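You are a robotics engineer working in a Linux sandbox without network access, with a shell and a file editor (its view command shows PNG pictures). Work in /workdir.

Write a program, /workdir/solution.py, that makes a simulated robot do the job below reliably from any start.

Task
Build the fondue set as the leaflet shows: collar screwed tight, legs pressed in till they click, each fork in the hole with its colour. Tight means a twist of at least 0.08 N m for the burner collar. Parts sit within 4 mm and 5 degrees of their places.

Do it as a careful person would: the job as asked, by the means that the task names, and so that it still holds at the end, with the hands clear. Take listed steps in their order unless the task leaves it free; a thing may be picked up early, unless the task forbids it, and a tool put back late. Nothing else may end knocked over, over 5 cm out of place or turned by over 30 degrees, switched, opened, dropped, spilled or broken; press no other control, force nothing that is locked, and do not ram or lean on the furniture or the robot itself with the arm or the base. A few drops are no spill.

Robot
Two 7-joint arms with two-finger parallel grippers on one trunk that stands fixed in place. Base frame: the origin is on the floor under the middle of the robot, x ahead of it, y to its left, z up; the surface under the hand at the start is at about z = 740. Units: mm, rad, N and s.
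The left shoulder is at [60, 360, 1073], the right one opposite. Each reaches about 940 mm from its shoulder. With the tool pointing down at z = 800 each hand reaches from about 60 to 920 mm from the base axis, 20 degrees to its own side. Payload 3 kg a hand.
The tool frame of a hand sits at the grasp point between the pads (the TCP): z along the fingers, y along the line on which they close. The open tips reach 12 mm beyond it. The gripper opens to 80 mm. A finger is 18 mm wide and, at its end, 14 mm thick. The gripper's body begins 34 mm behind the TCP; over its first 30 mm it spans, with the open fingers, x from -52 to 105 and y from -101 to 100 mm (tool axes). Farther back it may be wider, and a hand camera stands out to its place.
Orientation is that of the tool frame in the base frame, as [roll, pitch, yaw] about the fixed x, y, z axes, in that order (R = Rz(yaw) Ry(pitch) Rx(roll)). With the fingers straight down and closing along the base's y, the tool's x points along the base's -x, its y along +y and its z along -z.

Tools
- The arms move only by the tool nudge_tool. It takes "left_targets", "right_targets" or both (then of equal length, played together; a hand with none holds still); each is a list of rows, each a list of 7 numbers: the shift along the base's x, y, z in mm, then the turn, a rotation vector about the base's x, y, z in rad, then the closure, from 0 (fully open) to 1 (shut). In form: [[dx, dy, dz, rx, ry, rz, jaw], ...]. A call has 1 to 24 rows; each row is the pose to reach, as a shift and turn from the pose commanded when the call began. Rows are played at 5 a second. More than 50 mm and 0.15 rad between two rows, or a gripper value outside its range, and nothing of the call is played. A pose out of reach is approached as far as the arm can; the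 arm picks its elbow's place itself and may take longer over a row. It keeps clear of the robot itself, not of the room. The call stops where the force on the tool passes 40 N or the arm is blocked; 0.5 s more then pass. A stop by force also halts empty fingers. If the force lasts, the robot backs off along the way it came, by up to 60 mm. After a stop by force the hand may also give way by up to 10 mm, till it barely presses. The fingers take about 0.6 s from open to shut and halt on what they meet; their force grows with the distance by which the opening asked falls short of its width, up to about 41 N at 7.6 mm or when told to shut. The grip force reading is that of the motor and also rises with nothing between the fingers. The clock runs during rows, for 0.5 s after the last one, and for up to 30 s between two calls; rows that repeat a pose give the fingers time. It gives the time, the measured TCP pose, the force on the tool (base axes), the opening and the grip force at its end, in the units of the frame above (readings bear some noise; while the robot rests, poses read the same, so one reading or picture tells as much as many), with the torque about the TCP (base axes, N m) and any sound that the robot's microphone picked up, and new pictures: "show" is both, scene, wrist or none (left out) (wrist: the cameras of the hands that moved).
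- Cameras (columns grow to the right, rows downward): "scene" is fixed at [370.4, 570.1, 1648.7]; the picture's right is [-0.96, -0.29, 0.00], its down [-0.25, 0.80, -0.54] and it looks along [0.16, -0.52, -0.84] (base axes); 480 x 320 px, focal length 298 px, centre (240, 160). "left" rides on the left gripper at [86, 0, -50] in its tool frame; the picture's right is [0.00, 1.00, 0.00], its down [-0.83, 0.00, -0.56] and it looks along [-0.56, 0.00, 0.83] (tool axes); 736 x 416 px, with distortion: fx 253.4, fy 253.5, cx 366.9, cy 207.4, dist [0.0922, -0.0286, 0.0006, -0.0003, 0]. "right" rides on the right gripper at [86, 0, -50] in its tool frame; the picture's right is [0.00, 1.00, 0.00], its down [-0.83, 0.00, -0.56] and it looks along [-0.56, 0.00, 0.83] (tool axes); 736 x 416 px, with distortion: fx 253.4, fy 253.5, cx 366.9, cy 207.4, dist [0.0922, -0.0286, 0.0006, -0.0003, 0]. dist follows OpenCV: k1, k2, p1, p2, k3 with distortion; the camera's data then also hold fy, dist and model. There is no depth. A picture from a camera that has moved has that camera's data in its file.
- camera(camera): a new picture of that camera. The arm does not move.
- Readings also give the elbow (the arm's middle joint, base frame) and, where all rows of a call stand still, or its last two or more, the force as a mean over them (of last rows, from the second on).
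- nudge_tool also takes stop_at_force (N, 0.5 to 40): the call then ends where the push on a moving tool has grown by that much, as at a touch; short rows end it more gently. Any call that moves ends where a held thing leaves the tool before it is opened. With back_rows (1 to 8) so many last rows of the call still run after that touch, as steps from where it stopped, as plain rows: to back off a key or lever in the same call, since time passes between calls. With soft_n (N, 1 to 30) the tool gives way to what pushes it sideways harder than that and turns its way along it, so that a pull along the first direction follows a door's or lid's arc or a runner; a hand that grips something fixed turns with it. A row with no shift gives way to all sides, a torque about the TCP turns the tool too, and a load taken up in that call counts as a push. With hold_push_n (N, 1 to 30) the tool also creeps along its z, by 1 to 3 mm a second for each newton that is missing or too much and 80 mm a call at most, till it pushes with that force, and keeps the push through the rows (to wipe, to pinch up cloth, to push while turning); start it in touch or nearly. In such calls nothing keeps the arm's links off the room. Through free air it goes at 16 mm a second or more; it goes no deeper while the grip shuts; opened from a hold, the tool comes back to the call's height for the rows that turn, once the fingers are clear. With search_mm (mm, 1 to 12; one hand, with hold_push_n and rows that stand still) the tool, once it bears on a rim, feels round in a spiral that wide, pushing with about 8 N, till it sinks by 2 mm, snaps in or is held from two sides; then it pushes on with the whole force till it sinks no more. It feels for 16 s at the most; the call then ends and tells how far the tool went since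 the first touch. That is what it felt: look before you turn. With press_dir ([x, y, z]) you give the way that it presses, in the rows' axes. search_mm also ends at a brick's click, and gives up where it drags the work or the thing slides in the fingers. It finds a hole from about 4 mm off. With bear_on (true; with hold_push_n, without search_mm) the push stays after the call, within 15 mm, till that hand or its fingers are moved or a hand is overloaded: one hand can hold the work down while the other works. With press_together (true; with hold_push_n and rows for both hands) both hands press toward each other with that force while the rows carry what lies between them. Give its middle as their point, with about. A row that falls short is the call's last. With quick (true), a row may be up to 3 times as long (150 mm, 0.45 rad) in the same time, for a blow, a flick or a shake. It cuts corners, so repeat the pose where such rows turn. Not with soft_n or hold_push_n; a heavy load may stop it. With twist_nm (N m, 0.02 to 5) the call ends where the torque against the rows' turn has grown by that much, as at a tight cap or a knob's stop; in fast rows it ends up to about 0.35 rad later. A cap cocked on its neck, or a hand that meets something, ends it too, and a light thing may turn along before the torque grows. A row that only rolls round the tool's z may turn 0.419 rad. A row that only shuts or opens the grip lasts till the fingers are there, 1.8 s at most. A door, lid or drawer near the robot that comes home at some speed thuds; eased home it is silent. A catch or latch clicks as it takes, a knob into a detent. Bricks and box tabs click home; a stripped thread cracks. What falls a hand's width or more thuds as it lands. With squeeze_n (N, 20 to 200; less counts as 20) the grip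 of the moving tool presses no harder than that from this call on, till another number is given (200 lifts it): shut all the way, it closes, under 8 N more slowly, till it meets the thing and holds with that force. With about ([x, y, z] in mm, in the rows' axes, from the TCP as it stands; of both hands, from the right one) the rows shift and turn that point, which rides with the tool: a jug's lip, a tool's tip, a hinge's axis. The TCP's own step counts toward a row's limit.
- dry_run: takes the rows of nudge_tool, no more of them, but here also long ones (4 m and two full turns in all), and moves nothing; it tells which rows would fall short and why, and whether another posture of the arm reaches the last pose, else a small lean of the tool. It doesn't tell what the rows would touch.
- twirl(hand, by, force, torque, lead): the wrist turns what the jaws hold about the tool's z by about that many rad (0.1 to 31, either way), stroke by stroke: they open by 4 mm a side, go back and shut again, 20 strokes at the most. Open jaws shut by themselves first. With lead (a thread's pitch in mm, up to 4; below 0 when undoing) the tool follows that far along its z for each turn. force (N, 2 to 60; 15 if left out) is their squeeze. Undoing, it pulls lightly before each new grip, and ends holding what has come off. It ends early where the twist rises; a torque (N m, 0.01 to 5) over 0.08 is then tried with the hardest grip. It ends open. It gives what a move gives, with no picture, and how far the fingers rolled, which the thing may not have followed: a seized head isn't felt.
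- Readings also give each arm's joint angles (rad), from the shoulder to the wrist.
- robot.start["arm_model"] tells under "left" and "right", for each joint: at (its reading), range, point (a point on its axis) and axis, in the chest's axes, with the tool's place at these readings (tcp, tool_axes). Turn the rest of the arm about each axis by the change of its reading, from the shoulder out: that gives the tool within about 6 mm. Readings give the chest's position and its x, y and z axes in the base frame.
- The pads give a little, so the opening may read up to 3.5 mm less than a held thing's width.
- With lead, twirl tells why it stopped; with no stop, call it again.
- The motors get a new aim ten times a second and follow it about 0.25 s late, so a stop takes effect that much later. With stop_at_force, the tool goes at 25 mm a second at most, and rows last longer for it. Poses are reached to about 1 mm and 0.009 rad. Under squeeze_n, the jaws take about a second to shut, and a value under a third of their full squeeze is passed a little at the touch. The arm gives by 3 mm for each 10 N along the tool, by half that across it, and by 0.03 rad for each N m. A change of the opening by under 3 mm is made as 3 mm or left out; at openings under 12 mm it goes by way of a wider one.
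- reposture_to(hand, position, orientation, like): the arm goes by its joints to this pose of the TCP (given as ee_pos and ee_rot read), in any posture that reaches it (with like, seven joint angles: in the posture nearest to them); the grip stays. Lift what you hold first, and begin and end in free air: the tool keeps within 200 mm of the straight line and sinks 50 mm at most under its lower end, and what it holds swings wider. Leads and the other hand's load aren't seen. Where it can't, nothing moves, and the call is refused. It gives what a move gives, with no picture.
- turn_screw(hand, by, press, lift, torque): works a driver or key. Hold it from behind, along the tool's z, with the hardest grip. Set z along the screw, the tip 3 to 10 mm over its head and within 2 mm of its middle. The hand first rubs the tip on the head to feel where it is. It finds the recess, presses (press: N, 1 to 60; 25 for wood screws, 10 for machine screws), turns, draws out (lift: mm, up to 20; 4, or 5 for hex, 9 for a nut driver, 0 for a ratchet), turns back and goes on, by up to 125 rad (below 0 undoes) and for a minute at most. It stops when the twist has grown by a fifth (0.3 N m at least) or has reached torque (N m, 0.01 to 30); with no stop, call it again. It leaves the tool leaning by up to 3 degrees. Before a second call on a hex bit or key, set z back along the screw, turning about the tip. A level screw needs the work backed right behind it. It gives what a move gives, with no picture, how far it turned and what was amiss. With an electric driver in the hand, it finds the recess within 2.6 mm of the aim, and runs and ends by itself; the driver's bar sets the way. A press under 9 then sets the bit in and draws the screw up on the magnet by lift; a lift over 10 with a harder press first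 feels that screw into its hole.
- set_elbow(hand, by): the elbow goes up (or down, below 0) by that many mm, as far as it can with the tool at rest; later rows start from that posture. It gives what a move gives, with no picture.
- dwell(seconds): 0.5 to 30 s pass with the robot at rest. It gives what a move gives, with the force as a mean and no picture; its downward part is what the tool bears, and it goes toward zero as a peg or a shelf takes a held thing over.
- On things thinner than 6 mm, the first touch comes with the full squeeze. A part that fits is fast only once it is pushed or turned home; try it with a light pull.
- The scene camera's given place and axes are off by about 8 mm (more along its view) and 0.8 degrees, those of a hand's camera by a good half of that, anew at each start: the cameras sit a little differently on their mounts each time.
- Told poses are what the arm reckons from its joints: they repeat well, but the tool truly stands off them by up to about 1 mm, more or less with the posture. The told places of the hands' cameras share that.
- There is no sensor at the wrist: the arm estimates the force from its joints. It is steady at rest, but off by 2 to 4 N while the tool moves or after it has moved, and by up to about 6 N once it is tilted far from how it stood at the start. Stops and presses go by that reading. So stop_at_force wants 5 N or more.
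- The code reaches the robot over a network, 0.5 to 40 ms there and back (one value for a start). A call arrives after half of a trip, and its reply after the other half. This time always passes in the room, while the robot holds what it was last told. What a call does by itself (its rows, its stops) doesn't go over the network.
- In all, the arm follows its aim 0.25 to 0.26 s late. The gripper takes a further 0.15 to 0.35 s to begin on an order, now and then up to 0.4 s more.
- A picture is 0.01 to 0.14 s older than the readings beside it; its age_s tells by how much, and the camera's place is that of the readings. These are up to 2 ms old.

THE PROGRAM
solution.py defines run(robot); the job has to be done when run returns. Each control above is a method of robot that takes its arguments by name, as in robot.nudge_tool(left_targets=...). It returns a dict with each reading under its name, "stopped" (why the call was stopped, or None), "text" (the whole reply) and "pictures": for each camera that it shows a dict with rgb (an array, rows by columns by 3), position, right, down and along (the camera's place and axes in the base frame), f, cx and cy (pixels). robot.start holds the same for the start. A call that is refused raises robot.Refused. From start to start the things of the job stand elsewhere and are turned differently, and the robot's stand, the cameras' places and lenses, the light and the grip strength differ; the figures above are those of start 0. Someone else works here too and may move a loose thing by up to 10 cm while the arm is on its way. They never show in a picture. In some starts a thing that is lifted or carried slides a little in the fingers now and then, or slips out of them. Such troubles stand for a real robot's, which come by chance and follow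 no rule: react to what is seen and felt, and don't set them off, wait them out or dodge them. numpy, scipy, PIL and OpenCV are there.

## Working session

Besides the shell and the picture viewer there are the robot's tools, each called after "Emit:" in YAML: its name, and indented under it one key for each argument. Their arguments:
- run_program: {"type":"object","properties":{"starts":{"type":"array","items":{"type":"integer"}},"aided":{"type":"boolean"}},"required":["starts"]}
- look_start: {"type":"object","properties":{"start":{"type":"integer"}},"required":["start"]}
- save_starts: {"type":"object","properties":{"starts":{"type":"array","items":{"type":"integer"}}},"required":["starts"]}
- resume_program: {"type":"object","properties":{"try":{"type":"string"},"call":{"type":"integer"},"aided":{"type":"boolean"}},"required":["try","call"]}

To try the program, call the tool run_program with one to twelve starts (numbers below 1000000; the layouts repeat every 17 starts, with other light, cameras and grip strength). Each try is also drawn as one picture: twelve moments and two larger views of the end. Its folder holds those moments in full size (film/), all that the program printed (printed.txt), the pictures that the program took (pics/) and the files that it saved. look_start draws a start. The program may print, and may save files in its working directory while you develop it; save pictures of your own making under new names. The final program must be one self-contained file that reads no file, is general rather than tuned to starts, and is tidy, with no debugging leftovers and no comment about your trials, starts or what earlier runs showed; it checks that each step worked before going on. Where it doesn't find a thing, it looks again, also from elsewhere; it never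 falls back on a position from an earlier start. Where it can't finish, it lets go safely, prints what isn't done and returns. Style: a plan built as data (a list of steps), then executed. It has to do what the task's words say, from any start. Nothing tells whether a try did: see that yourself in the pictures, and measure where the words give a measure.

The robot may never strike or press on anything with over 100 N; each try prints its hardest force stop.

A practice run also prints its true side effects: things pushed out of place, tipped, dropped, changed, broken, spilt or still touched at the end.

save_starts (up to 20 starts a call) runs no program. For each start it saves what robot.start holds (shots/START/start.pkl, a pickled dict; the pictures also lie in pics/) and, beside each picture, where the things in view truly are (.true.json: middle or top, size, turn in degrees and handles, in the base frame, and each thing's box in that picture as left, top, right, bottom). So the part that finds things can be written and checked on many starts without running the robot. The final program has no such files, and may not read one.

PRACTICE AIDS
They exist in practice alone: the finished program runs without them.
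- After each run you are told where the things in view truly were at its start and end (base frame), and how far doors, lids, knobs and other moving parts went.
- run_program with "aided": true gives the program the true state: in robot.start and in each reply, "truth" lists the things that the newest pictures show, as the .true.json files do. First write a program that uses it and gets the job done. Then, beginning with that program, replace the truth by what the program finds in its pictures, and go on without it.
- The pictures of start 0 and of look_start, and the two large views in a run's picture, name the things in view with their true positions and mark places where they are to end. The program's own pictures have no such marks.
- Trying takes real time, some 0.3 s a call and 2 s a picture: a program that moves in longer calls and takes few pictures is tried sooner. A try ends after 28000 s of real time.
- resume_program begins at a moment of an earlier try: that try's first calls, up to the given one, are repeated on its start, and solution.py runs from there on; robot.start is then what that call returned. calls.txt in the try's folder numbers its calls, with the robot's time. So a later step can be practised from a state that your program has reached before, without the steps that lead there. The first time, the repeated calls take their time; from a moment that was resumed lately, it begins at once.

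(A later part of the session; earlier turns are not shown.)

Emit:
run_program:
  starts: [236,237,238,239,240,241,242,243,244,245,246,247]

```text
start 236: the program ran to its end; ended at 1786 s after 967 calls; force stops 0; side effects: none; picture: runs/052_start236/film.png
truly, at the start (base frame, mm): fondue board middle [661.0, -134.0, 761.0], turned -89.0 degrees; burner bowl middle [606.0, -390.0, 753.0], turned -65.0 degrees; fuel cup middle [455.0, -383.0, 756.0], turned -31.0 degrees; snuffer middle [502.0, -138.0, 753.0], turned -112.0 degrees; pot ring middle [625.0, -583.0, 748.0], turned 89.0 degrees; cheese pot middle [853.0, -504.0, 778.0], turned -73.0 degrees; fork rail middle [816.0, 255.0, 762.0], turned 115.0 degrees; red dipping fork middle [546.0, 225.0, 760.0], turned -89.0 degrees; yellow dipping fork middle [543.0, 327.0, 760.0], turned -89.0 degrees; green dipping fork middle [548.0, 157.0, 760.0], turned -89.0 degrees; blue dipping fork middle [544.0, 293.0, 760.0], turned -89.0 degrees; white dipping fork middle [547.0, 191.0, 760.0], turned -89.0 degrees; purple dipping fork middle [545.0, 259.0, 760.0], turned -89.0 degrees; pickle bowl middle [844.0, 62.0, 761.0], turned -157.0 degrees; pickle bowl middle [826.0, -109.0, 761.0], turned -88.0 degrees; pickle bowl middle [851.0, -190.0, 761.0], turned 75.0 degrees
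truly, at the end (base frame, mm): fondue board middle [660.0, -134.0, 761.0], turned -90.0 degrees; burner bowl middle [630.0, -135.0, 767.0], turned -89.0 degrees; snuffer middle [660.0, -133.0, 807.0], turned -127.0 degrees; pot ring middle [660.0, -133.0, 860.0], turned 90.0 degrees; cheese pot middle [698.0, -147.0, 898.0], turned 70.0 degrees; fork rail middle [658.0, 12.0, 788.0], turned -90.0 degrees; red dipping fork middle [590.0, 15.0, 873.0], turned 111.0 degrees; yellow dipping fork middle [616.0, 16.0, 873.0], turned 110.0 degrees; green dipping fork middle [642.0, 16.0, 873.0], turned 110.0 degrees; blue dipping fork middle [665.0, 17.0, 873.0], turned 113.0 degrees; white dipping fork middle [690.0, 17.0, 873.0], turned 113.0 degrees; purple dipping fork middle [720.0, 15.0, 874.0], turned 113.0 degrees; pickle bowl middle [595.0, -269.0, 775.0], turned -26.0 degrees; pickle bowl middle [727.0, -269.0, 775.0], turned -85.0 degrees; pickle bowl middle [661.0, -269.0, 775.0], turned 118.0 degrees; burner collar middle [659.0, -134.0, 787.0], turned 96.0 degrees
Mishap with the pickle bowl: it slipped out of the fingers.
The fondue set is built.

start 237: the program ran to its end; ended at 556 s after 212 calls; force stops 0; side effects: none; picture: runs/052_start237/film.png
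truly, at the start (base frame, mm): fondue board middle [641.0, -102.0, 761.0], turned -90.0 degrees; burner bowl middle [517.0, -335.0, 753.0], turned -92.0 degrees; fuel cup middle [660.0, -485.0, 756.0], turned 76.0 degrees; snuffer middle [490.0, -220.0, 753.0], turned 19.0 degrees; pot ring middle [508.0, -474.0, 748.0], turned 86.0 degrees; cheese pot middle [905.0, -448.0, 778.0], turned 61.0 degrees; fork rail middle [831.0, 306.0, 762.0], turned -164.0 degrees; red dipping fork middle [586.0, 254.0, 760.0], turned -97.0 degrees; yellow dipping fork middle [599.0, 355.0, 760.0], turned -97.0 degrees; green dipping fork middle [578.0, 186.0, 760.0], turned -97.0 degrees; blue dipping fork middle [595.0, 321.0, 760.0], turned -97.0 degrees; white dipping fork middle [582.0, 220.0, 760.0], turned -97.0 degrees; purple dipping fork middle [591.0, 287.0, 760.0], turned -97.0 degrees; pickle bowl middle [817.0, -48.0, 761.0], turned -65.0 degrees; pickle bowl middle [832.0, 116.0, 761.0], turned -69.0 degrees; pickle bowl middle [844.0, -262.0, 761.0], turned -51.0 degrees
truly, at the end (base frame, mm): fondue board middle [641.0, -102.0, 761.0], turned -90.0 degrees; burner bowl middle [536.0, -308.0, 759.0], turned -20.0 degrees; fuel cup middle [660.0, -485.0, 756.0], turned 76.0 degrees; snuffer middle [468.0, -71.0, 753.0], turned 49.0 degrees; pot ring middle [508.0, -474.0, 748.0], turned 86.0 degrees; cheese pot middle [905.0, -448.0, 778.0], turned 61.0 degrees; fork rail middle [831.0, 306.0, 762.0], turned -164.0 degrees; red dipping fork middle [586.0, 254.0, 760.0], turned -97.0 degrees; yellow dipping fork middle [599.0, 355.0, 760.0], turned -97.0 degrees; green dipping fork middle [578.0, 186.0, 760.0], turned -97.0 degrees; blue dipping fork middle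 [595.0, 321.0, 760.0], turned -97.0 degrees; white dipping fork middle [582.0, 220.0, 760.0], turned -97.0 degrees; purple dipping fork middle [591.0, 287.0, 760.0], turned -97.0 degrees; pickle bowl middle [817.0, -48.0, 761.0], turned -65.0 degrees; pickle bowl middle [832.0, 116.0, 761.0], turned -69.0 degrees; pickle bowl middle [844.0, -262.0, 761.0], turned -51.0 degrees
Mishap with the burner bowl: it slipped out of the fingers.
Mishap with the burner bowl: it slipped out of the fingers.
Mishap with the burner bowl: no hand can take it.
Stopped, because no hand can take it. Not done: set the burner bowl into the board; put the fuel cup into the burner bowl; screw the collar tight; put the snuffer on; bring far parts within reach; press the legs in; see that the snuffer still sits; lay the ring on the legs; set the pot on the middle of the ring; set the pickle bowls into the board; set the fork rail on its pins; stand each fork in the hole of its colour; look the set over

start 238: the program ran to its end; ended at 1575 s after 864 calls; force stops 0; side effects: none; picture: runs/052_start238/film.png
truly, at the start (base frame, mm): fondue board middle [667.0, -30.0, 761.0], turned -89.0 degrees; burner bowl middle [495.0, -261.0, 753.0], turned -99.0 degrees; fuel cup middle [461.0, -187.0, 756.0], turned -175.0 degrees; snuffer middle [471.0, -9.0, 753.0], turned -75.0 degrees; pot ring middle [518.0, -458.0, 748.0], turned -22.0 degrees; cheese pot middle [766.0, -388.0, 778.0], turned 90.0 degrees; fork rail middle [745.0, 340.0, 762.0], turned -177.0 degrees; red dipping fork middle [531.0, 318.0, 760.0], turned -95.0 degrees; yellow dipping fork middle [540.0, 420.0, 760.0], turned -95.0 degrees; green dipping fork middle [526.0, 250.0, 760.0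], turned -95.0 degrees; blue dipping fork middle [537.0, 386.0, 760.0], turned -95.0 degrees; white dipping fork middle [529.0, 284.0, 760.0], turned -95.0 degrees; purple dipping fork middle [534.0, 352.0, 760.0], turned -95.0 degrees; pickle bowl middle [826.0, 214.0, 761.0], turned -136.0 degrees; pickle bowl middle [846.0, 87.0, 761.0], turned 131.0 degrees; pickle bowl middle [839.0, -168.0, 761.0], turned -43.0 degrees
truly, at the end (base frame, mm): fondue board middle [667.0, -30.0, 761.0], turned -89.0 degrees; burner bowl middle [637.0, -31.0, 767.0], turned -88.0 degrees; snuffer middle [666.0, -29.0, 807.0], turned -118.0 degrees; pot ring middle [668.0, -30.0, 860.0], turned 1.0 degrees; cheese pot middle [705.0, -43.0, 898.0], turned 71.0 degrees; fork rail middle [664.0, 115.0, 788.0], turned -89.0 degrees; red dipping fork middle [596.0, 117.0, 874.0], turned 110.0 degrees; yellow dipping fork middle [621.0, 118.0, 873.0], turned 110.0 degrees; green dipping fork middle [647.0, 118.0, 873.0], turned 111.0 degrees; blue dipping fork middle [673.0, 119.0, 873.0], turned 113.0 degrees; white dipping fork middle [697.0, 120.0, 873.0], turned 114.0 degrees; purple dipping fork middle [725.0, 120.0, 873.0], turned 116.0 degrees; pickle bowl middle [604.0, -166.0, 775.0], turned -44.0 degrees; pickle bowl middle [670.0, -165.0, 775.0], turned 162.0 degrees; pickle bowl middle [736.0, -164.0, 775.0], turned 63.0 degrees; burner collar middle [666.0, -31.0, 787.0], turned -119.0 degrees
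The fondue set is built.

start 239: the program ran to its end; ended at 1862 s after 982 calls; force stops 0; side effects: none; picture: runs/052_start239/film.png
truly, at the start (base frame, mm): fondue board middle [560.0, 9.0, 761.0], turned -90.0 degrees; burner bowl middle [411.0, -242.0, 753.0], turned -80.0 degrees; fuel cup middle [361.0, -126.0, 756.0], turned -82.0 degrees; snuffer middle [373.0, 26.0, 753.0], turned -90.0 degrees; pot ring middle [412.0, -409.0, 748.0], turned -53.0 degrees; cheese pot middle [668.0, -433.0, 778.0], turned -36.0 degrees; fork rail middle [821.0, 232.0, 762.0], turned 84.0 degrees; red dipping fork middle [577.0, 340.0, 760.0], turned -98.0 degrees; yellow dipping fork middle [590.0, 441.0, 760.0], turned -98.0 degrees; green dipping fork middle [568.0, 273.0, 760.0], turned -98.0 degrees; blue dipping fork middle [586.0, 407.0, 760.0], turned -98.0 degrees; white dipping fork middle [572.0, 306.0, 760.0], turned -98.0 degrees; purple dipping fork middle [581.0, 374.0, 760.0], turned -98.0 degrees; pickle bowl middle [748.0, 79.0, 761.0], turned -125.0 degrees; pickle bowl middle [705.0, -245.0, 761.0], turned -5.0 degrees; pickle bowl middle [738.0, -23.0, 761.0], turned -87.0 degrees
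truly, at the end (base frame, mm): fondue board middle [560.0, 9.0, 761.0], turned -90.0 degrees; burner bowl middle [530.0, 8.0, 767.0], turned -90.0 degrees; snuffer middle [560.0, 8.0, 807.0], turned -76.0 degrees; pot ring middle [560.0, 9.0, 860.0], turned -90.0 degrees; cheese pot middle [598.0, -3.0, 898.0], turned 70.0 degrees; fork rail middle [560.0, 155.0, 788.0], turned -90.0 degrees; red dipping fork middle [491.0, 158.0, 873.0], turned 112.0 degrees; yellow dipping fork middle [517.0, 160.0, 873.0], turned 112.0 degrees; green dipping fork middle [543.0, 160.0, 873.0], turned 112.0 degrees; blue dipping fork middle [569.0, 160.0, 873.0], turned 112.0 degrees; white dipping fork middle [594.0, 160.0, 873.0], turned 113.0 degrees; purple dipping fork middle [618.0, 161.0, 873.0], turned 112.0 degrees; pickle bowl middle [495.0, -126.0, 775.0], turned -20.0 degrees; pickle bowl middle [625.0, -126.0, 775.0], turned 33.0 degrees; pickle bowl middle [559.0, -126.0, 775.0], turned -43.0 degrees; burner collar middle [560.0, 8.0, 787.0], turned -59.0 degrees
Mishap with the burner collar: it slipped out of the fingers.
Mishap with the burner collar: it slipped out of the fingers.
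Mishap with the stand leg: it needs a better grip.
The fondue set is built.

start 240: the program ran to its end; ended at 1578 s after 864 calls; force stops 0; side effects: none; picture: runs/052_start240/film.png
truly, at the start (base frame, mm): fondue board middle [661.0, 8.0, 761.0], turned -90.0 degrees; burner bowl middle [548.0, -281.0, 753.0], turned -157.0 degrees; fuel cup middle [499.0, -167.0, 756.0], turned -59.0 degrees; snuffer middle [495.0, 20.0, 753.0], turned -3.0 degrees; pot ring middle [593.0, -466.0, 748.0], turned -11.0 degrees; cheese pot middle [836.0, -392.0, 778.0], turned -13.0 degrees; fork rail middle [929.0, 359.0, 762.0], turned 62.0 degrees; red dipping fork middle [640.0, 364.0, 760.0], turned -106.0 degrees; yellow dipping fork middle [669.0, 462.0, 760.0], turned -106.0 degrees; green dipping fork middle [621.0, 298.0, 760.0], turned -106.0 degrees; blue dipping fork middle [659.0, 429.0, 760.0], turned -106.0 degrees; white dipping fork middle [631.0, 331.0, 760.0], turned -106.0 degrees; purple dipping fork middle [650.0, 396.0, 760.0], turned -106.0 degrees; pickle bowl middle [834.0, 131.0, 761.0], turned -152.0 degrees; pickle bowl middle [833.0, 21.0, 761.0], turned -35.0 degrees; pickle bowl middle [842.0, -182.0, 761.0], turned -7.0 degrees
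truly, at the end (base frame, mm): fondue board middle [661.0, 8.0, 761.0], turned -90.0 degrees; burner bowl middle [633.0, 9.0, 767.0], turned -90.0 degrees; snuffer middle [662.0, 9.0, 807.0], turned -18.0 degrees; pot ring middle [662.0, 9.0, 860.0], turned -1.0 degrees; cheese pot middle [699.0, -5.0, 898.0], turned 70.0 degrees; fork rail middle [661.0, 154.0, 788.0], turned -90.0 degrees; red dipping fork middle [592.0, 157.0, 873.0], turned 108.0 degrees; yellow dipping fork middle [619.0, 158.0, 873.0], turned 109.0 degrees; green dipping fork middle [646.0, 157.0, 874.0], turned 109.0 degrees; blue dipping fork middle [669.0, 157.0, 873.0], turned 112.0 degrees; white dipping fork middle [695.0, 158.0, 873.0], turned 112.0 degrees; purple dipping fork middle [721.0, 157.0, 873.0], turned 113.0 degrees; pickle bowl middle [596.0, -126.0, 775.0], turned -62.0 degrees; pickle bowl middle [661.0, -127.0, 775.0], turned -50.0 degrees; pickle bowl middle [728.0, -127.0, 775.0], turned 84.0 degrees; burner collar middle [662.0, 9.0, 787.0], turned 119.0 degrees
Mishap with the fuel cup: it is not where it was.
The fondue set is built.

start 241: the program ran to its end; ended at 1704 s after 951 calls; force stops 0; side effects: none; picture: runs/052_start241/film.png
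truly, at the start (base frame, mm): fondue board middle [663.0, -200.0, 761.0], turned -90.0 degrees; burner bowl middle [531.0, -456.0, 753.0], turned -78.0 degrees; fuel cup middle [487.0, -364.0, 756.0], turned -55.0 degrees; snuffer middle [748.0, -416.0, 753.0], turned -142.0 degrees; pot ring middle [541.0, -660.0, 748.0], turned 57.0 degrees; cheese pot middle [793.0, -640.0, 778.0], turned 86.0 degrees; fork rail middle [873.0, 186.0, 762.0], turned -47.0 degrees; red dipping fork middle [643.0, 142.0, 760.0], turned -86.0 degrees; yellow dipping fork middle [635.0, 244.0, 760.0], turned -86.0 degrees; green dipping fork middle [649.0, 75.0, 760.0], turned -86.0 degrees; blue dipping fork middle [637.0, 210.0, 760.0], turned -86.0 degrees; white dipping fork middle [646.0, 109.0, 760.0], turned -86.0 degrees; purple dipping fork middle [640.0, 176.0, 760.0], turned -86.0 degrees; pickle bowl middle [802.0, 38.0, 761.0], turned 82.0 degrees; pickle bowl middle [827.0, -101.0, 761.0], turned 13.0 degrees; pickle bowl middle [862.0, -233.0, 761.0], turned 179.0 degrees
truly, at the end (base frame, mm): fondue board middle [663.0, -200.0, 761.0], turned -90.0 degrees; burner bowl middle [633.0, -200.0, 767.0], turned -91.0 degrees; snuffer middle [663.0, -200.0, 807.0], turned -127.0 degrees; pot ring middle [663.0, -199.0, 860.0], turned -180.0 degrees; cheese pot middle [701.0, -212.0, 898.0], turned 70.0 degrees; fork rail middle [662.0, -54.0, 788.0], turned -90.0 degrees; red dipping fork middle [594.0, -51.0, 873.0], turned 108.0 degrees; yellow dipping fork middle [620.0, -50.0, 873.0], turned 109.0 degrees; green dipping fork middle [642.0, -50.0, 873.0], turned 112.0 degrees; blue dipping fork middle [670.0, -50.0, 873.0], turned 113.0 degrees; white dipping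 fork middle [698.0, -51.0, 873.0], turned 115.0 degrees; purple dipping fork middle [723.0, -50.0, 873.0], turned 113.0 degrees; pickle bowl middle [598.0, -334.0, 775.0], turned 82.0 degrees; pickle bowl middle [729.0, -335.0, 775.0], turned 43.0 degrees; pickle bowl middle [664.0, -335.0, 775.0], turned -180.0 degrees; burner collar middle [662.0, -201.0, 787.0], turned 149.0 degrees
Mishap with the pot ring: it is not where it was.
The fondue set is built.

start 242: the program ran to its end; ended at 2024 s after 1091 calls; force stops 0; side effects: none; picture: runs/052_start242/film.png
truly, at the start (base frame, mm): fondue board middle [656.0, -109.0, 761.0], turned -90.0 degrees; burner bowl middle [507.0, -365.0, 753.0], turned -79.0 degrees; fuel cup middle [481.0, -256.0, 756.0], turned -70.0 degrees; snuffer middle [484.0, -105.0, 753.0], turned -103.0 degrees; pot ring middle [530.0, -524.0, 748.0], turned -100.0 degrees; cheese pot middle [751.0, -487.0, 778.0], turned -154.0 degrees; fork rail middle [848.0, 82.0, 762.0], turned 177.0 degrees; red dipping fork middle [564.0, 272.0, 760.0], turned -66.0 degrees; yellow dipping fork middle [521.0, 365.0, 760.0], turned -66.0 degrees; green dipping fork middle [592.0, 210.0, 760.0], turned -66.0 degrees; blue dipping fork middle [535.0, 334.0, 760.0], turned -66.0 degrees; white dipping fork middle [578.0, 241.0, 760.0], turned -66.0 degrees; purple dipping fork middle [550.0, 303.0, 760.0], turned -66.0 degrees; pickle bowl middle [829.0, 242.0, 761.0], turned 94.0 degrees; pickle bowl middle [831.0, -124.0, 761.0], turned -128.0 degrees; pickle bowl middle [826.0, -241.0, 761.0], turned 39.0 degrees
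truly, at the end (base frame, mm): fondue board middle [656.0, -109.0, 761.0], turned -90.0 degrees; burner bowl middle [626.0, -109.0, 767.0], turned -89.0 degrees; snuffer middle [656.0, -107.0, 807.0], turned -103.0 degrees; pot ring middle [657.0, -109.0, 860.0], turned -90.0 degrees; cheese pot middle [693.0, -122.0, 898.0], turned 71.0 degrees; fork rail middle [656.0, 36.0, 788.0], turned -90.0 degrees; red dipping fork middle [588.0, 39.0, 874.0], turned 113.0 degrees; yellow dipping fork middle [613.0, 41.0, 873.0], turned 112.0 degrees; green dipping fork middle [640.0, 40.0, 873.0], turned 113.0 degrees; blue dipping fork middle [666.0, 40.0, 873.0], turned 113.0 degrees; white dipping fork middle [691.0, 39.0, 873.0], turned -23.0 degrees; purple dipping fork middle [714.0, 44.0, 873.0], turned 67.0 degrees; pickle bowl middle [589.0, -244.0, 775.0], turned 81.0 degrees; pickle bowl middle [655.0, -243.0, 775.0], turned -115.0 degrees; pickle bowl middle [722.0, -244.0, 775.0], turned 128.0 degrees; burner collar middle [655.0, -108.0, 787.0], turned 91.0 degrees
Mishap with the stand leg: it slipped out of the fingers.
Mishap with the purple fork: it slipped out of the fingers.
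Mishap with the white fork: it slipped out of the fingers.
Mishap with the white fork: it slipped out of the fingers.
The fondue set is built.

start 243: the program ran to its end; ended at 1965 s after 1075 calls; force stops 0; side effects: none; picture: runs/052_start243/film.png
truly, at the start (base frame, mm): fondue board middle [651.0, 9.0, 761.0], turned -92.0 degrees; burner bowl middle [648.0, -239.0, 753.0], turned -107.0 degrees; fuel cup middle [462.0, -169.0, 756.0], turned -83.0 degrees; snuffer middle [433.0, 100.0, 753.0], turned 148.0 degrees; pot ring middle [593.0, -445.0, 748.0], turned -108.0 degrees; cheese pot middle [865.0, -365.0, 778.0], turned -110.0 degrees; fork rail middle [835.0, 236.0, 762.0], turned 91.0 degrees; red dipping fork middle [612.0, 358.0, 760.0], turned -87.0 degrees; yellow dipping fork middle [607.0, 460.0, 760.0], turned -87.0 degrees; green dipping fork middle [616.0, 290.0, 760.0], turned -87.0 degrees; blue dipping fork middle [609.0, 426.0, 760.0], turned -87.0 degrees; white dipping fork middle [614.0, 324.0, 760.0], turned -87.0 degrees; purple dipping fork middle [610.0, 392.0, 760.0], turned -87.0 degrees; pickle bowl middle [827.0, 364.0, 761.0], turned 103.0 degrees; pickle bowl middle [830.0, 120.0, 761.0], turned 107.0 degrees; pickle bowl middle [838.0, -44.0, 761.0], turned -147.0 degrees
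truly, at the end (base frame, mm): fondue board middle [651.0, 9.0, 761.0], turned -92.0 degrees; burner bowl middle [622.0, 10.0, 767.0], turned -92.0 degrees; snuffer middle [651.0, 8.0, 807.0], turned 101.0 degrees; pot ring middle [651.0, 10.0, 860.0], turned -92.0 degrees; cheese pot middle [688.0, -4.0, 898.0], turned 68.0 degrees; fork rail middle [655.0, 155.0, 788.0], turned -92.0 degrees; red dipping fork middle [587.0, 160.0, 873.0], turned 108.0 degrees; yellow dipping fork middle [613.0, 159.0, 874.0], turned 108.0 degrees; green dipping fork middle [638.0, 160.0, 873.0], turned 66.0 degrees; blue dipping fork middle [665.0, 159.0, 873.0], turned 111.0 degrees; white dipping fork middle [689.0, 159.0, 873.0], turned 111.0 degrees; purple dipping fork middle [717.0, 156.0, 873.0], turned 112.0 degrees; pickle bowl middle [581.0, -124.0, 775.0], turned 174.0 degrees; pickle bowl middle [714.0, -127.0, 775.0], turned 91.0 degrees; pickle bowl middle [647.0, -126.0, 775.0], turned -105.0 degrees; burner collar middle [651.0, 8.0, 787.0], turned -32.0 degrees
Mishap with the pickle bowl: it is not where it was.
Mishap with the blue fork: it slipped out of the fingers.
Mishap with the green fork: it slipped out of the fingers.
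Mishap with the green fork: it slipped out of the fingers.
The fondue set is built.

start 244: the program ran to its end; ended at 1511 s after 842 calls; force stops 0; side effects: none; picture: runs/052_start244/film.png
truly, at the start (base frame, mm): fondue board middle [663.0, -64.0, 761.0], turned -87.0 degrees; burner bowl middle [574.0, -306.0, 753.0], turned -76.0 degrees; fuel cup middle [469.0, -330.0, 756.0], turned -115.0 degrees; snuffer middle [472.0, -62.0, 753.0], turned 93.0 degrees; pot ring middle [500.0, -497.0, 748.0], turned 41.0 degrees; cheese pot middle [810.0, -462.0, 778.0], turned -148.0 degrees; fork rail middle [855.0, 255.0, 762.0], turned -78.0 degrees; red dipping fork middle [598.0, 222.0, 760.0], turned -86.0 degrees; yellow dipping fork middle [591.0, 324.0, 760.0], turned -86.0 degrees; green dipping fork middle [603.0, 154.0, 760.0], turned -86.0 degrees; blue dipping fork middle [594.0, 290.0, 760.0], turned -86.0 degrees; white dipping fork middle [601.0, 188.0, 760.0], turned -86.0 degrees; purple dipping fork middle [596.0, 256.0, 760.0], turned -86.0 degrees; pickle bowl middle [858.0, -6.0, 761.0], turned -55.0 degrees; pickle bowl middle [842.0, 123.0, 761.0], turned -64.0 degrees; pickle bowl middle [831.0, -246.0, 761.0], turned -75.0 degrees
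truly, at the end (base frame, mm): fondue board middle [663.0, -64.0, 761.0], turned -87.0 degrees; burner bowl middle [633.0, -65.0, 767.0], turned -85.0 degrees; snuffer middle [663.0, -62.0, 807.0], turned 66.0 degrees; pot ring middle [663.0, -63.0, 860.0], turned 93.0 degrees; cheese pot middle [702.0, -74.0, 898.0], turned 73.0 degrees; fork rail middle [654.0, 82.0, 788.0], turned -87.0 degrees; red dipping fork middle [583.0, 80.0, 873.0], turned 116.0 degrees; yellow dipping fork middle [612.0, 82.0, 874.0], turned 116.0 degrees; green dipping fork middle [637.0, 84.0, 873.0], turned 116.0 degrees; blue dipping fork middle [661.0, 87.0, 873.0], turned 116.0 degrees; white dipping fork middle [688.0, 87.0, 873.0], turned 117.0 degrees; purple dipping fork middle [714.0, 89.0, 873.0], turned 116.0 degrees; pickle bowl middle [672.0, -198.0, 775.0], turned -111.0 degrees; pickle bowl middle [605.0, -202.0, 775.0], turned 0.0 degrees; pickle bowl middle [737.0, -194.0, 775.0], turned 19.0 degrees; burner collar middle [662.0, -63.0, 787.0], turned -54.0 degrees
The fondue set is built.

start 245: the program ran to its end; ended at 1698 s after 966 calls; force stops 0; side effects: none; picture: runs/052_start245/film.png
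truly, at the start (base frame, mm): fondue board middle [667.0, 7.0, 761.0], turned -92.0 degrees; burner bowl middle [539.0, -302.0, 753.0], turned 12.0 degrees; fuel cup middle [516.0, -198.0, 756.0], turned -176.0 degrees; snuffer middle [498.0, 71.0, 753.0], turned -73.0 degrees; pot ring middle [564.0, -471.0, 748.0], turned 165.0 degrees; cheese pot middle [830.0, -344.0, 778.0], turned -63.0 degrees; fork rail middle [818.0, 351.0, 762.0], turned -177.0 degrees; red dipping fork middle [643.0, 386.0, 760.0], turned -91.0 degrees; yellow dipping fork middle [645.0, 488.0, 760.0], turned -91.0 degrees; green dipping fork middle [642.0, 318.0, 760.0], turned -91.0 degrees; blue dipping fork middle [645.0, 454.0, 760.0], turned -91.0 degrees; white dipping fork middle [643.0, 352.0, 760.0], turned -91.0 degrees; purple dipping fork middle [644.0, 420.0, 760.0], turned -91.0 degrees; pickle bowl middle [834.0, 142.0, 761.0], turned 124.0 degrees; pickle bowl middle [838.0, 11.0, 761.0], turned 19.0 degrees; pickle bowl middle [846.0, -157.0, 761.0], turned 36.0 degrees
truly, at the end (base frame, mm): fondue board middle [667.0, 7.0, 761.0], turned -92.0 degrees; burner bowl middle [637.0, 7.0, 767.0], turned -92.0 degrees; snuffer middle [666.0, 6.0, 807.0], turned -90.0 degrees; pot ring middle [667.0, 7.0, 860.0], turned -91.0 degrees; cheese pot middle [703.0, -8.0, 898.0], turned 68.0 degrees; fork rail middle [670.0, 153.0, 788.0], turned -92.0 degrees; red dipping fork middle [601.0, 159.0, 873.0], turned 107.0 degrees; yellow dipping fork middle [626.0, 160.0, 873.0], turned 107.0 degrees; green dipping fork middle [654.0, 158.0, 873.0], turned 107.0 degrees; blue dipping fork middle [678.0, 157.0, 873.0], turned 111.0 degrees; white dipping fork middle [703.0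, 157.0, 873.0], turned 111.0 degrees; purple dipping fork middle [732.0, 156.0, 873.0], turned 111.0 degrees; pickle bowl middle [595.0, -125.0, 775.0], turned -161.0 degrees; pickle bowl middle [663.0, -126.0, 775.0], turned 3.0 degrees; pickle bowl middle [729.0, -130.0, 775.0], turned 112.0 degrees; burner collar middle [666.0, 6.0, 787.0], turned 177.0 degrees
Mishap with the pot ring: it is not where it was.
The fondue set is built.

start 246: the program ran to its end; ended at 1816 s after 995 calls; force stops 0; side effects: none; picture: runs/052_start246/film.png
truly, at the start (base frame, mm): fondue board middle [663.0, -150.0, 761.0], turned -90.0 degrees; burner bowl middle [497.0, -416.0, 753.0], turned -95.0 degrees; fuel cup middle [605.0, -376.0, 756.0], turned -128.0 degrees; snuffer middle [486.0, -107.0, 753.0], turned -163.0 degrees; pot ring middle [526.0, -627.0, 748.0], turned 63.0 degrees; cheese pot middle [805.0, -536.0, 778.0], turned -29.0 degrees; fork rail middle [852.0, 158.0, 762.0], turned -37.0 degrees; red dipping fork middle [537.0, 208.0, 760.0], turned -86.0 degrees; yellow dipping fork middle [529.0, 309.0, 760.0], turned -86.0 degrees; green dipping fork middle [541.0, 140.0, 760.0], turned -86.0 degrees; blue dipping fork middle [532.0, 275.0, 760.0], turned -86.0 degrees; white dipping fork middle [539.0, 174.0, 760.0], turned -86.0 degrees; purple dipping fork middle [534.0, 242.0, 760.0], turned -86.0 degrees; pickle bowl middle [863.0, -60.0, 761.0], turned -2.0 degrees; pickle bowl middle [829.0, -149.0, 761.0], turned -85.0 degrees; pickle bowl middle [834.0, -295.0, 761.0], turned -149.0 degrees
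truly, at the end (base frame, mm): fondue board middle [663.0, -150.0, 761.0], turned -90.0 degrees; burner bowl middle [633.0, -151.0, 767.0], turned -90.0 degrees; snuffer middle [663.0, -150.0, 807.0], turned -177.0 degrees; pot ring middle [663.0, -149.0, 860.0], turned 90.0 degrees; cheese pot middle [701.0, -163.0, 898.0], turned 70.0 degrees; fork rail middle [662.0, -5.0, 788.0], turned -90.0 degrees; red dipping fork middle [594.0, -2.0, 874.0], turned 110.0 degrees; yellow dipping fork middle [619.0, -2.0, 873.0], turned 108.0 degrees; green dipping fork middle [646.0, 0.0, 873.0], turned 113.0 degrees; blue dipping fork middle [668.0, 3.0, 873.0], turned 112.0 degrees; white dipping fork middle [694.0, 3.0, 873.0], turned 112.0 degrees; purple dipping fork middle [735.0, 2.0, 873.0], turned 112.0 degrees; pickle bowl middle [597.0, -285.0, 775.0], turned -47.0 degrees; pickle bowl middle [664.0, -285.0, 775.0], turned -84.0 degrees; pickle bowl middle [730.0, -285.0, 775.0], turned -56.0 degrees; burner collar middle [662.0, -151.0, 787.0], turned 120.0 degrees
Mishap with the green fork: it cannot be made out in the fingers.
The fondue set is built.

start 247: the program ran to its end; ended at 1689 s after 939 calls; force stops 0; side effects: none; picture: runs/052_start247/film.png
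truly, at the start (base frame, mm): fondue board middle [544.0, 10.0, 761.0], turned -90.0 degrees; burner bowl middle [407.0, -261.0, 753.0], turned -85.0 degrees; fuel cup middle [371.0, -86.0, 756.0], turned 135.0 degrees; snuffer middle [339.0, 105.0, 753.0], turned 112.0 degrees; pot ring middle [436.0, -418.0, 748.0], turned -10.0 degrees; cheese pot middle [613.0, -317.0, 778.0], turned -2.0 degrees; fork rail middle [665.0, 364.0, 762.0], turned 10.0 degrees; red dipping fork middle [472.0, 335.0, 760.0], turned -84.0 degrees; yellow dipping fork middle [460.0, 436.0, 760.0], turned -84.0 degrees; green dipping fork middle [480.0, 267.0, 760.0], turned -84.0 degrees; blue dipping fork middle [464.0, 402.0, 760.0], turned -84.0 degrees; white dipping fork middle [476.0, 301.0, 760.0], turned -84.0 degrees; purple dipping fork middle [468.0, 369.0, 760.0], turned -84.0 degrees; pickle bowl middle [740.0, -8.0, 761.0], turned 6.0 degrees; pickle bowl middle [740.0, -103.0, 761.0], turned 3.0 degrees; pickle bowl middle [759.0, 185.0, 761.0], turned 43.0 degrees
truly, at the end (base frame, mm): fondue board middle [544.0, 10.0, 761.0], turned -90.0 degrees; burner bowl middle [514.0, 9.0, 767.0], turned -89.0 degrees; snuffer middle [544.0, 10.0, 807.0], turned 127.0 degrees; pot ring middle [544.0, 10.0, 860.0], turned 0.0 degrees; cheese pot middle [582.0, -4.0, 898.0], turned 70.0 degrees; fork rail middle [543.0, 156.0, 788.0], turned -90.0 degrees; red dipping fork middle [476.0, 158.0, 874.0], turned 111.0 degrees; yellow dipping fork middle [501.0, 158.0, 873.0], turned 110.0 degrees; green dipping fork middle [527.0, 159.0, 873.0], turned 112.0 degrees; blue dipping fork middle [553.0, 159.0, 873.0], turned 113.0 degrees; white dipping fork middle [577.0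, 160.0, 873.0], turned 112.0 degrees; purple dipping fork middle [604.0, 160.0, 873.0], turned 113.0 degrees; pickle bowl middle [544.0, -125.0, 775.0], turned -40.0 degrees; pickle bowl middle [611.0, -124.0, 775.0], turned 78.0 degrees; pickle bowl middle [479.0, -126.0, 775.0], turned 133.0 degrees; burner collar middle [544.0, 9.0, 787.0], turned 2.0 degrees
Mishap with the fuel cup: it is not where it was.
The fondue set is built.
```

```bash
cd /workdir; ls runs/052_start237 runs/052_start237/film; ls runs/052_start237/pics | tail -20
```

```text
runs/052_start237:
calls.txt
film
film.png
pics
printed.txt
solution.py

runs/052_start237/film:
00_0s.png
01_21s.png
02_47s.png
03_65s.png
04_89s.png
05_111s.png
06_166s.png
07_215s.png
08_291s.png
09_377s.png
10_473s.png
11_556s.png
199_right.json
199_right.png
206_right.json
206_right.png
213_right.json
213_right.png
215_right.json
215_right.png
218_right.json
218_right.png
221_right.json
221_right.png
223_right.json
223_right.png
235_right.json
235_right.png
239_right.json
239_right.png
245_right.json
245_right.png
```

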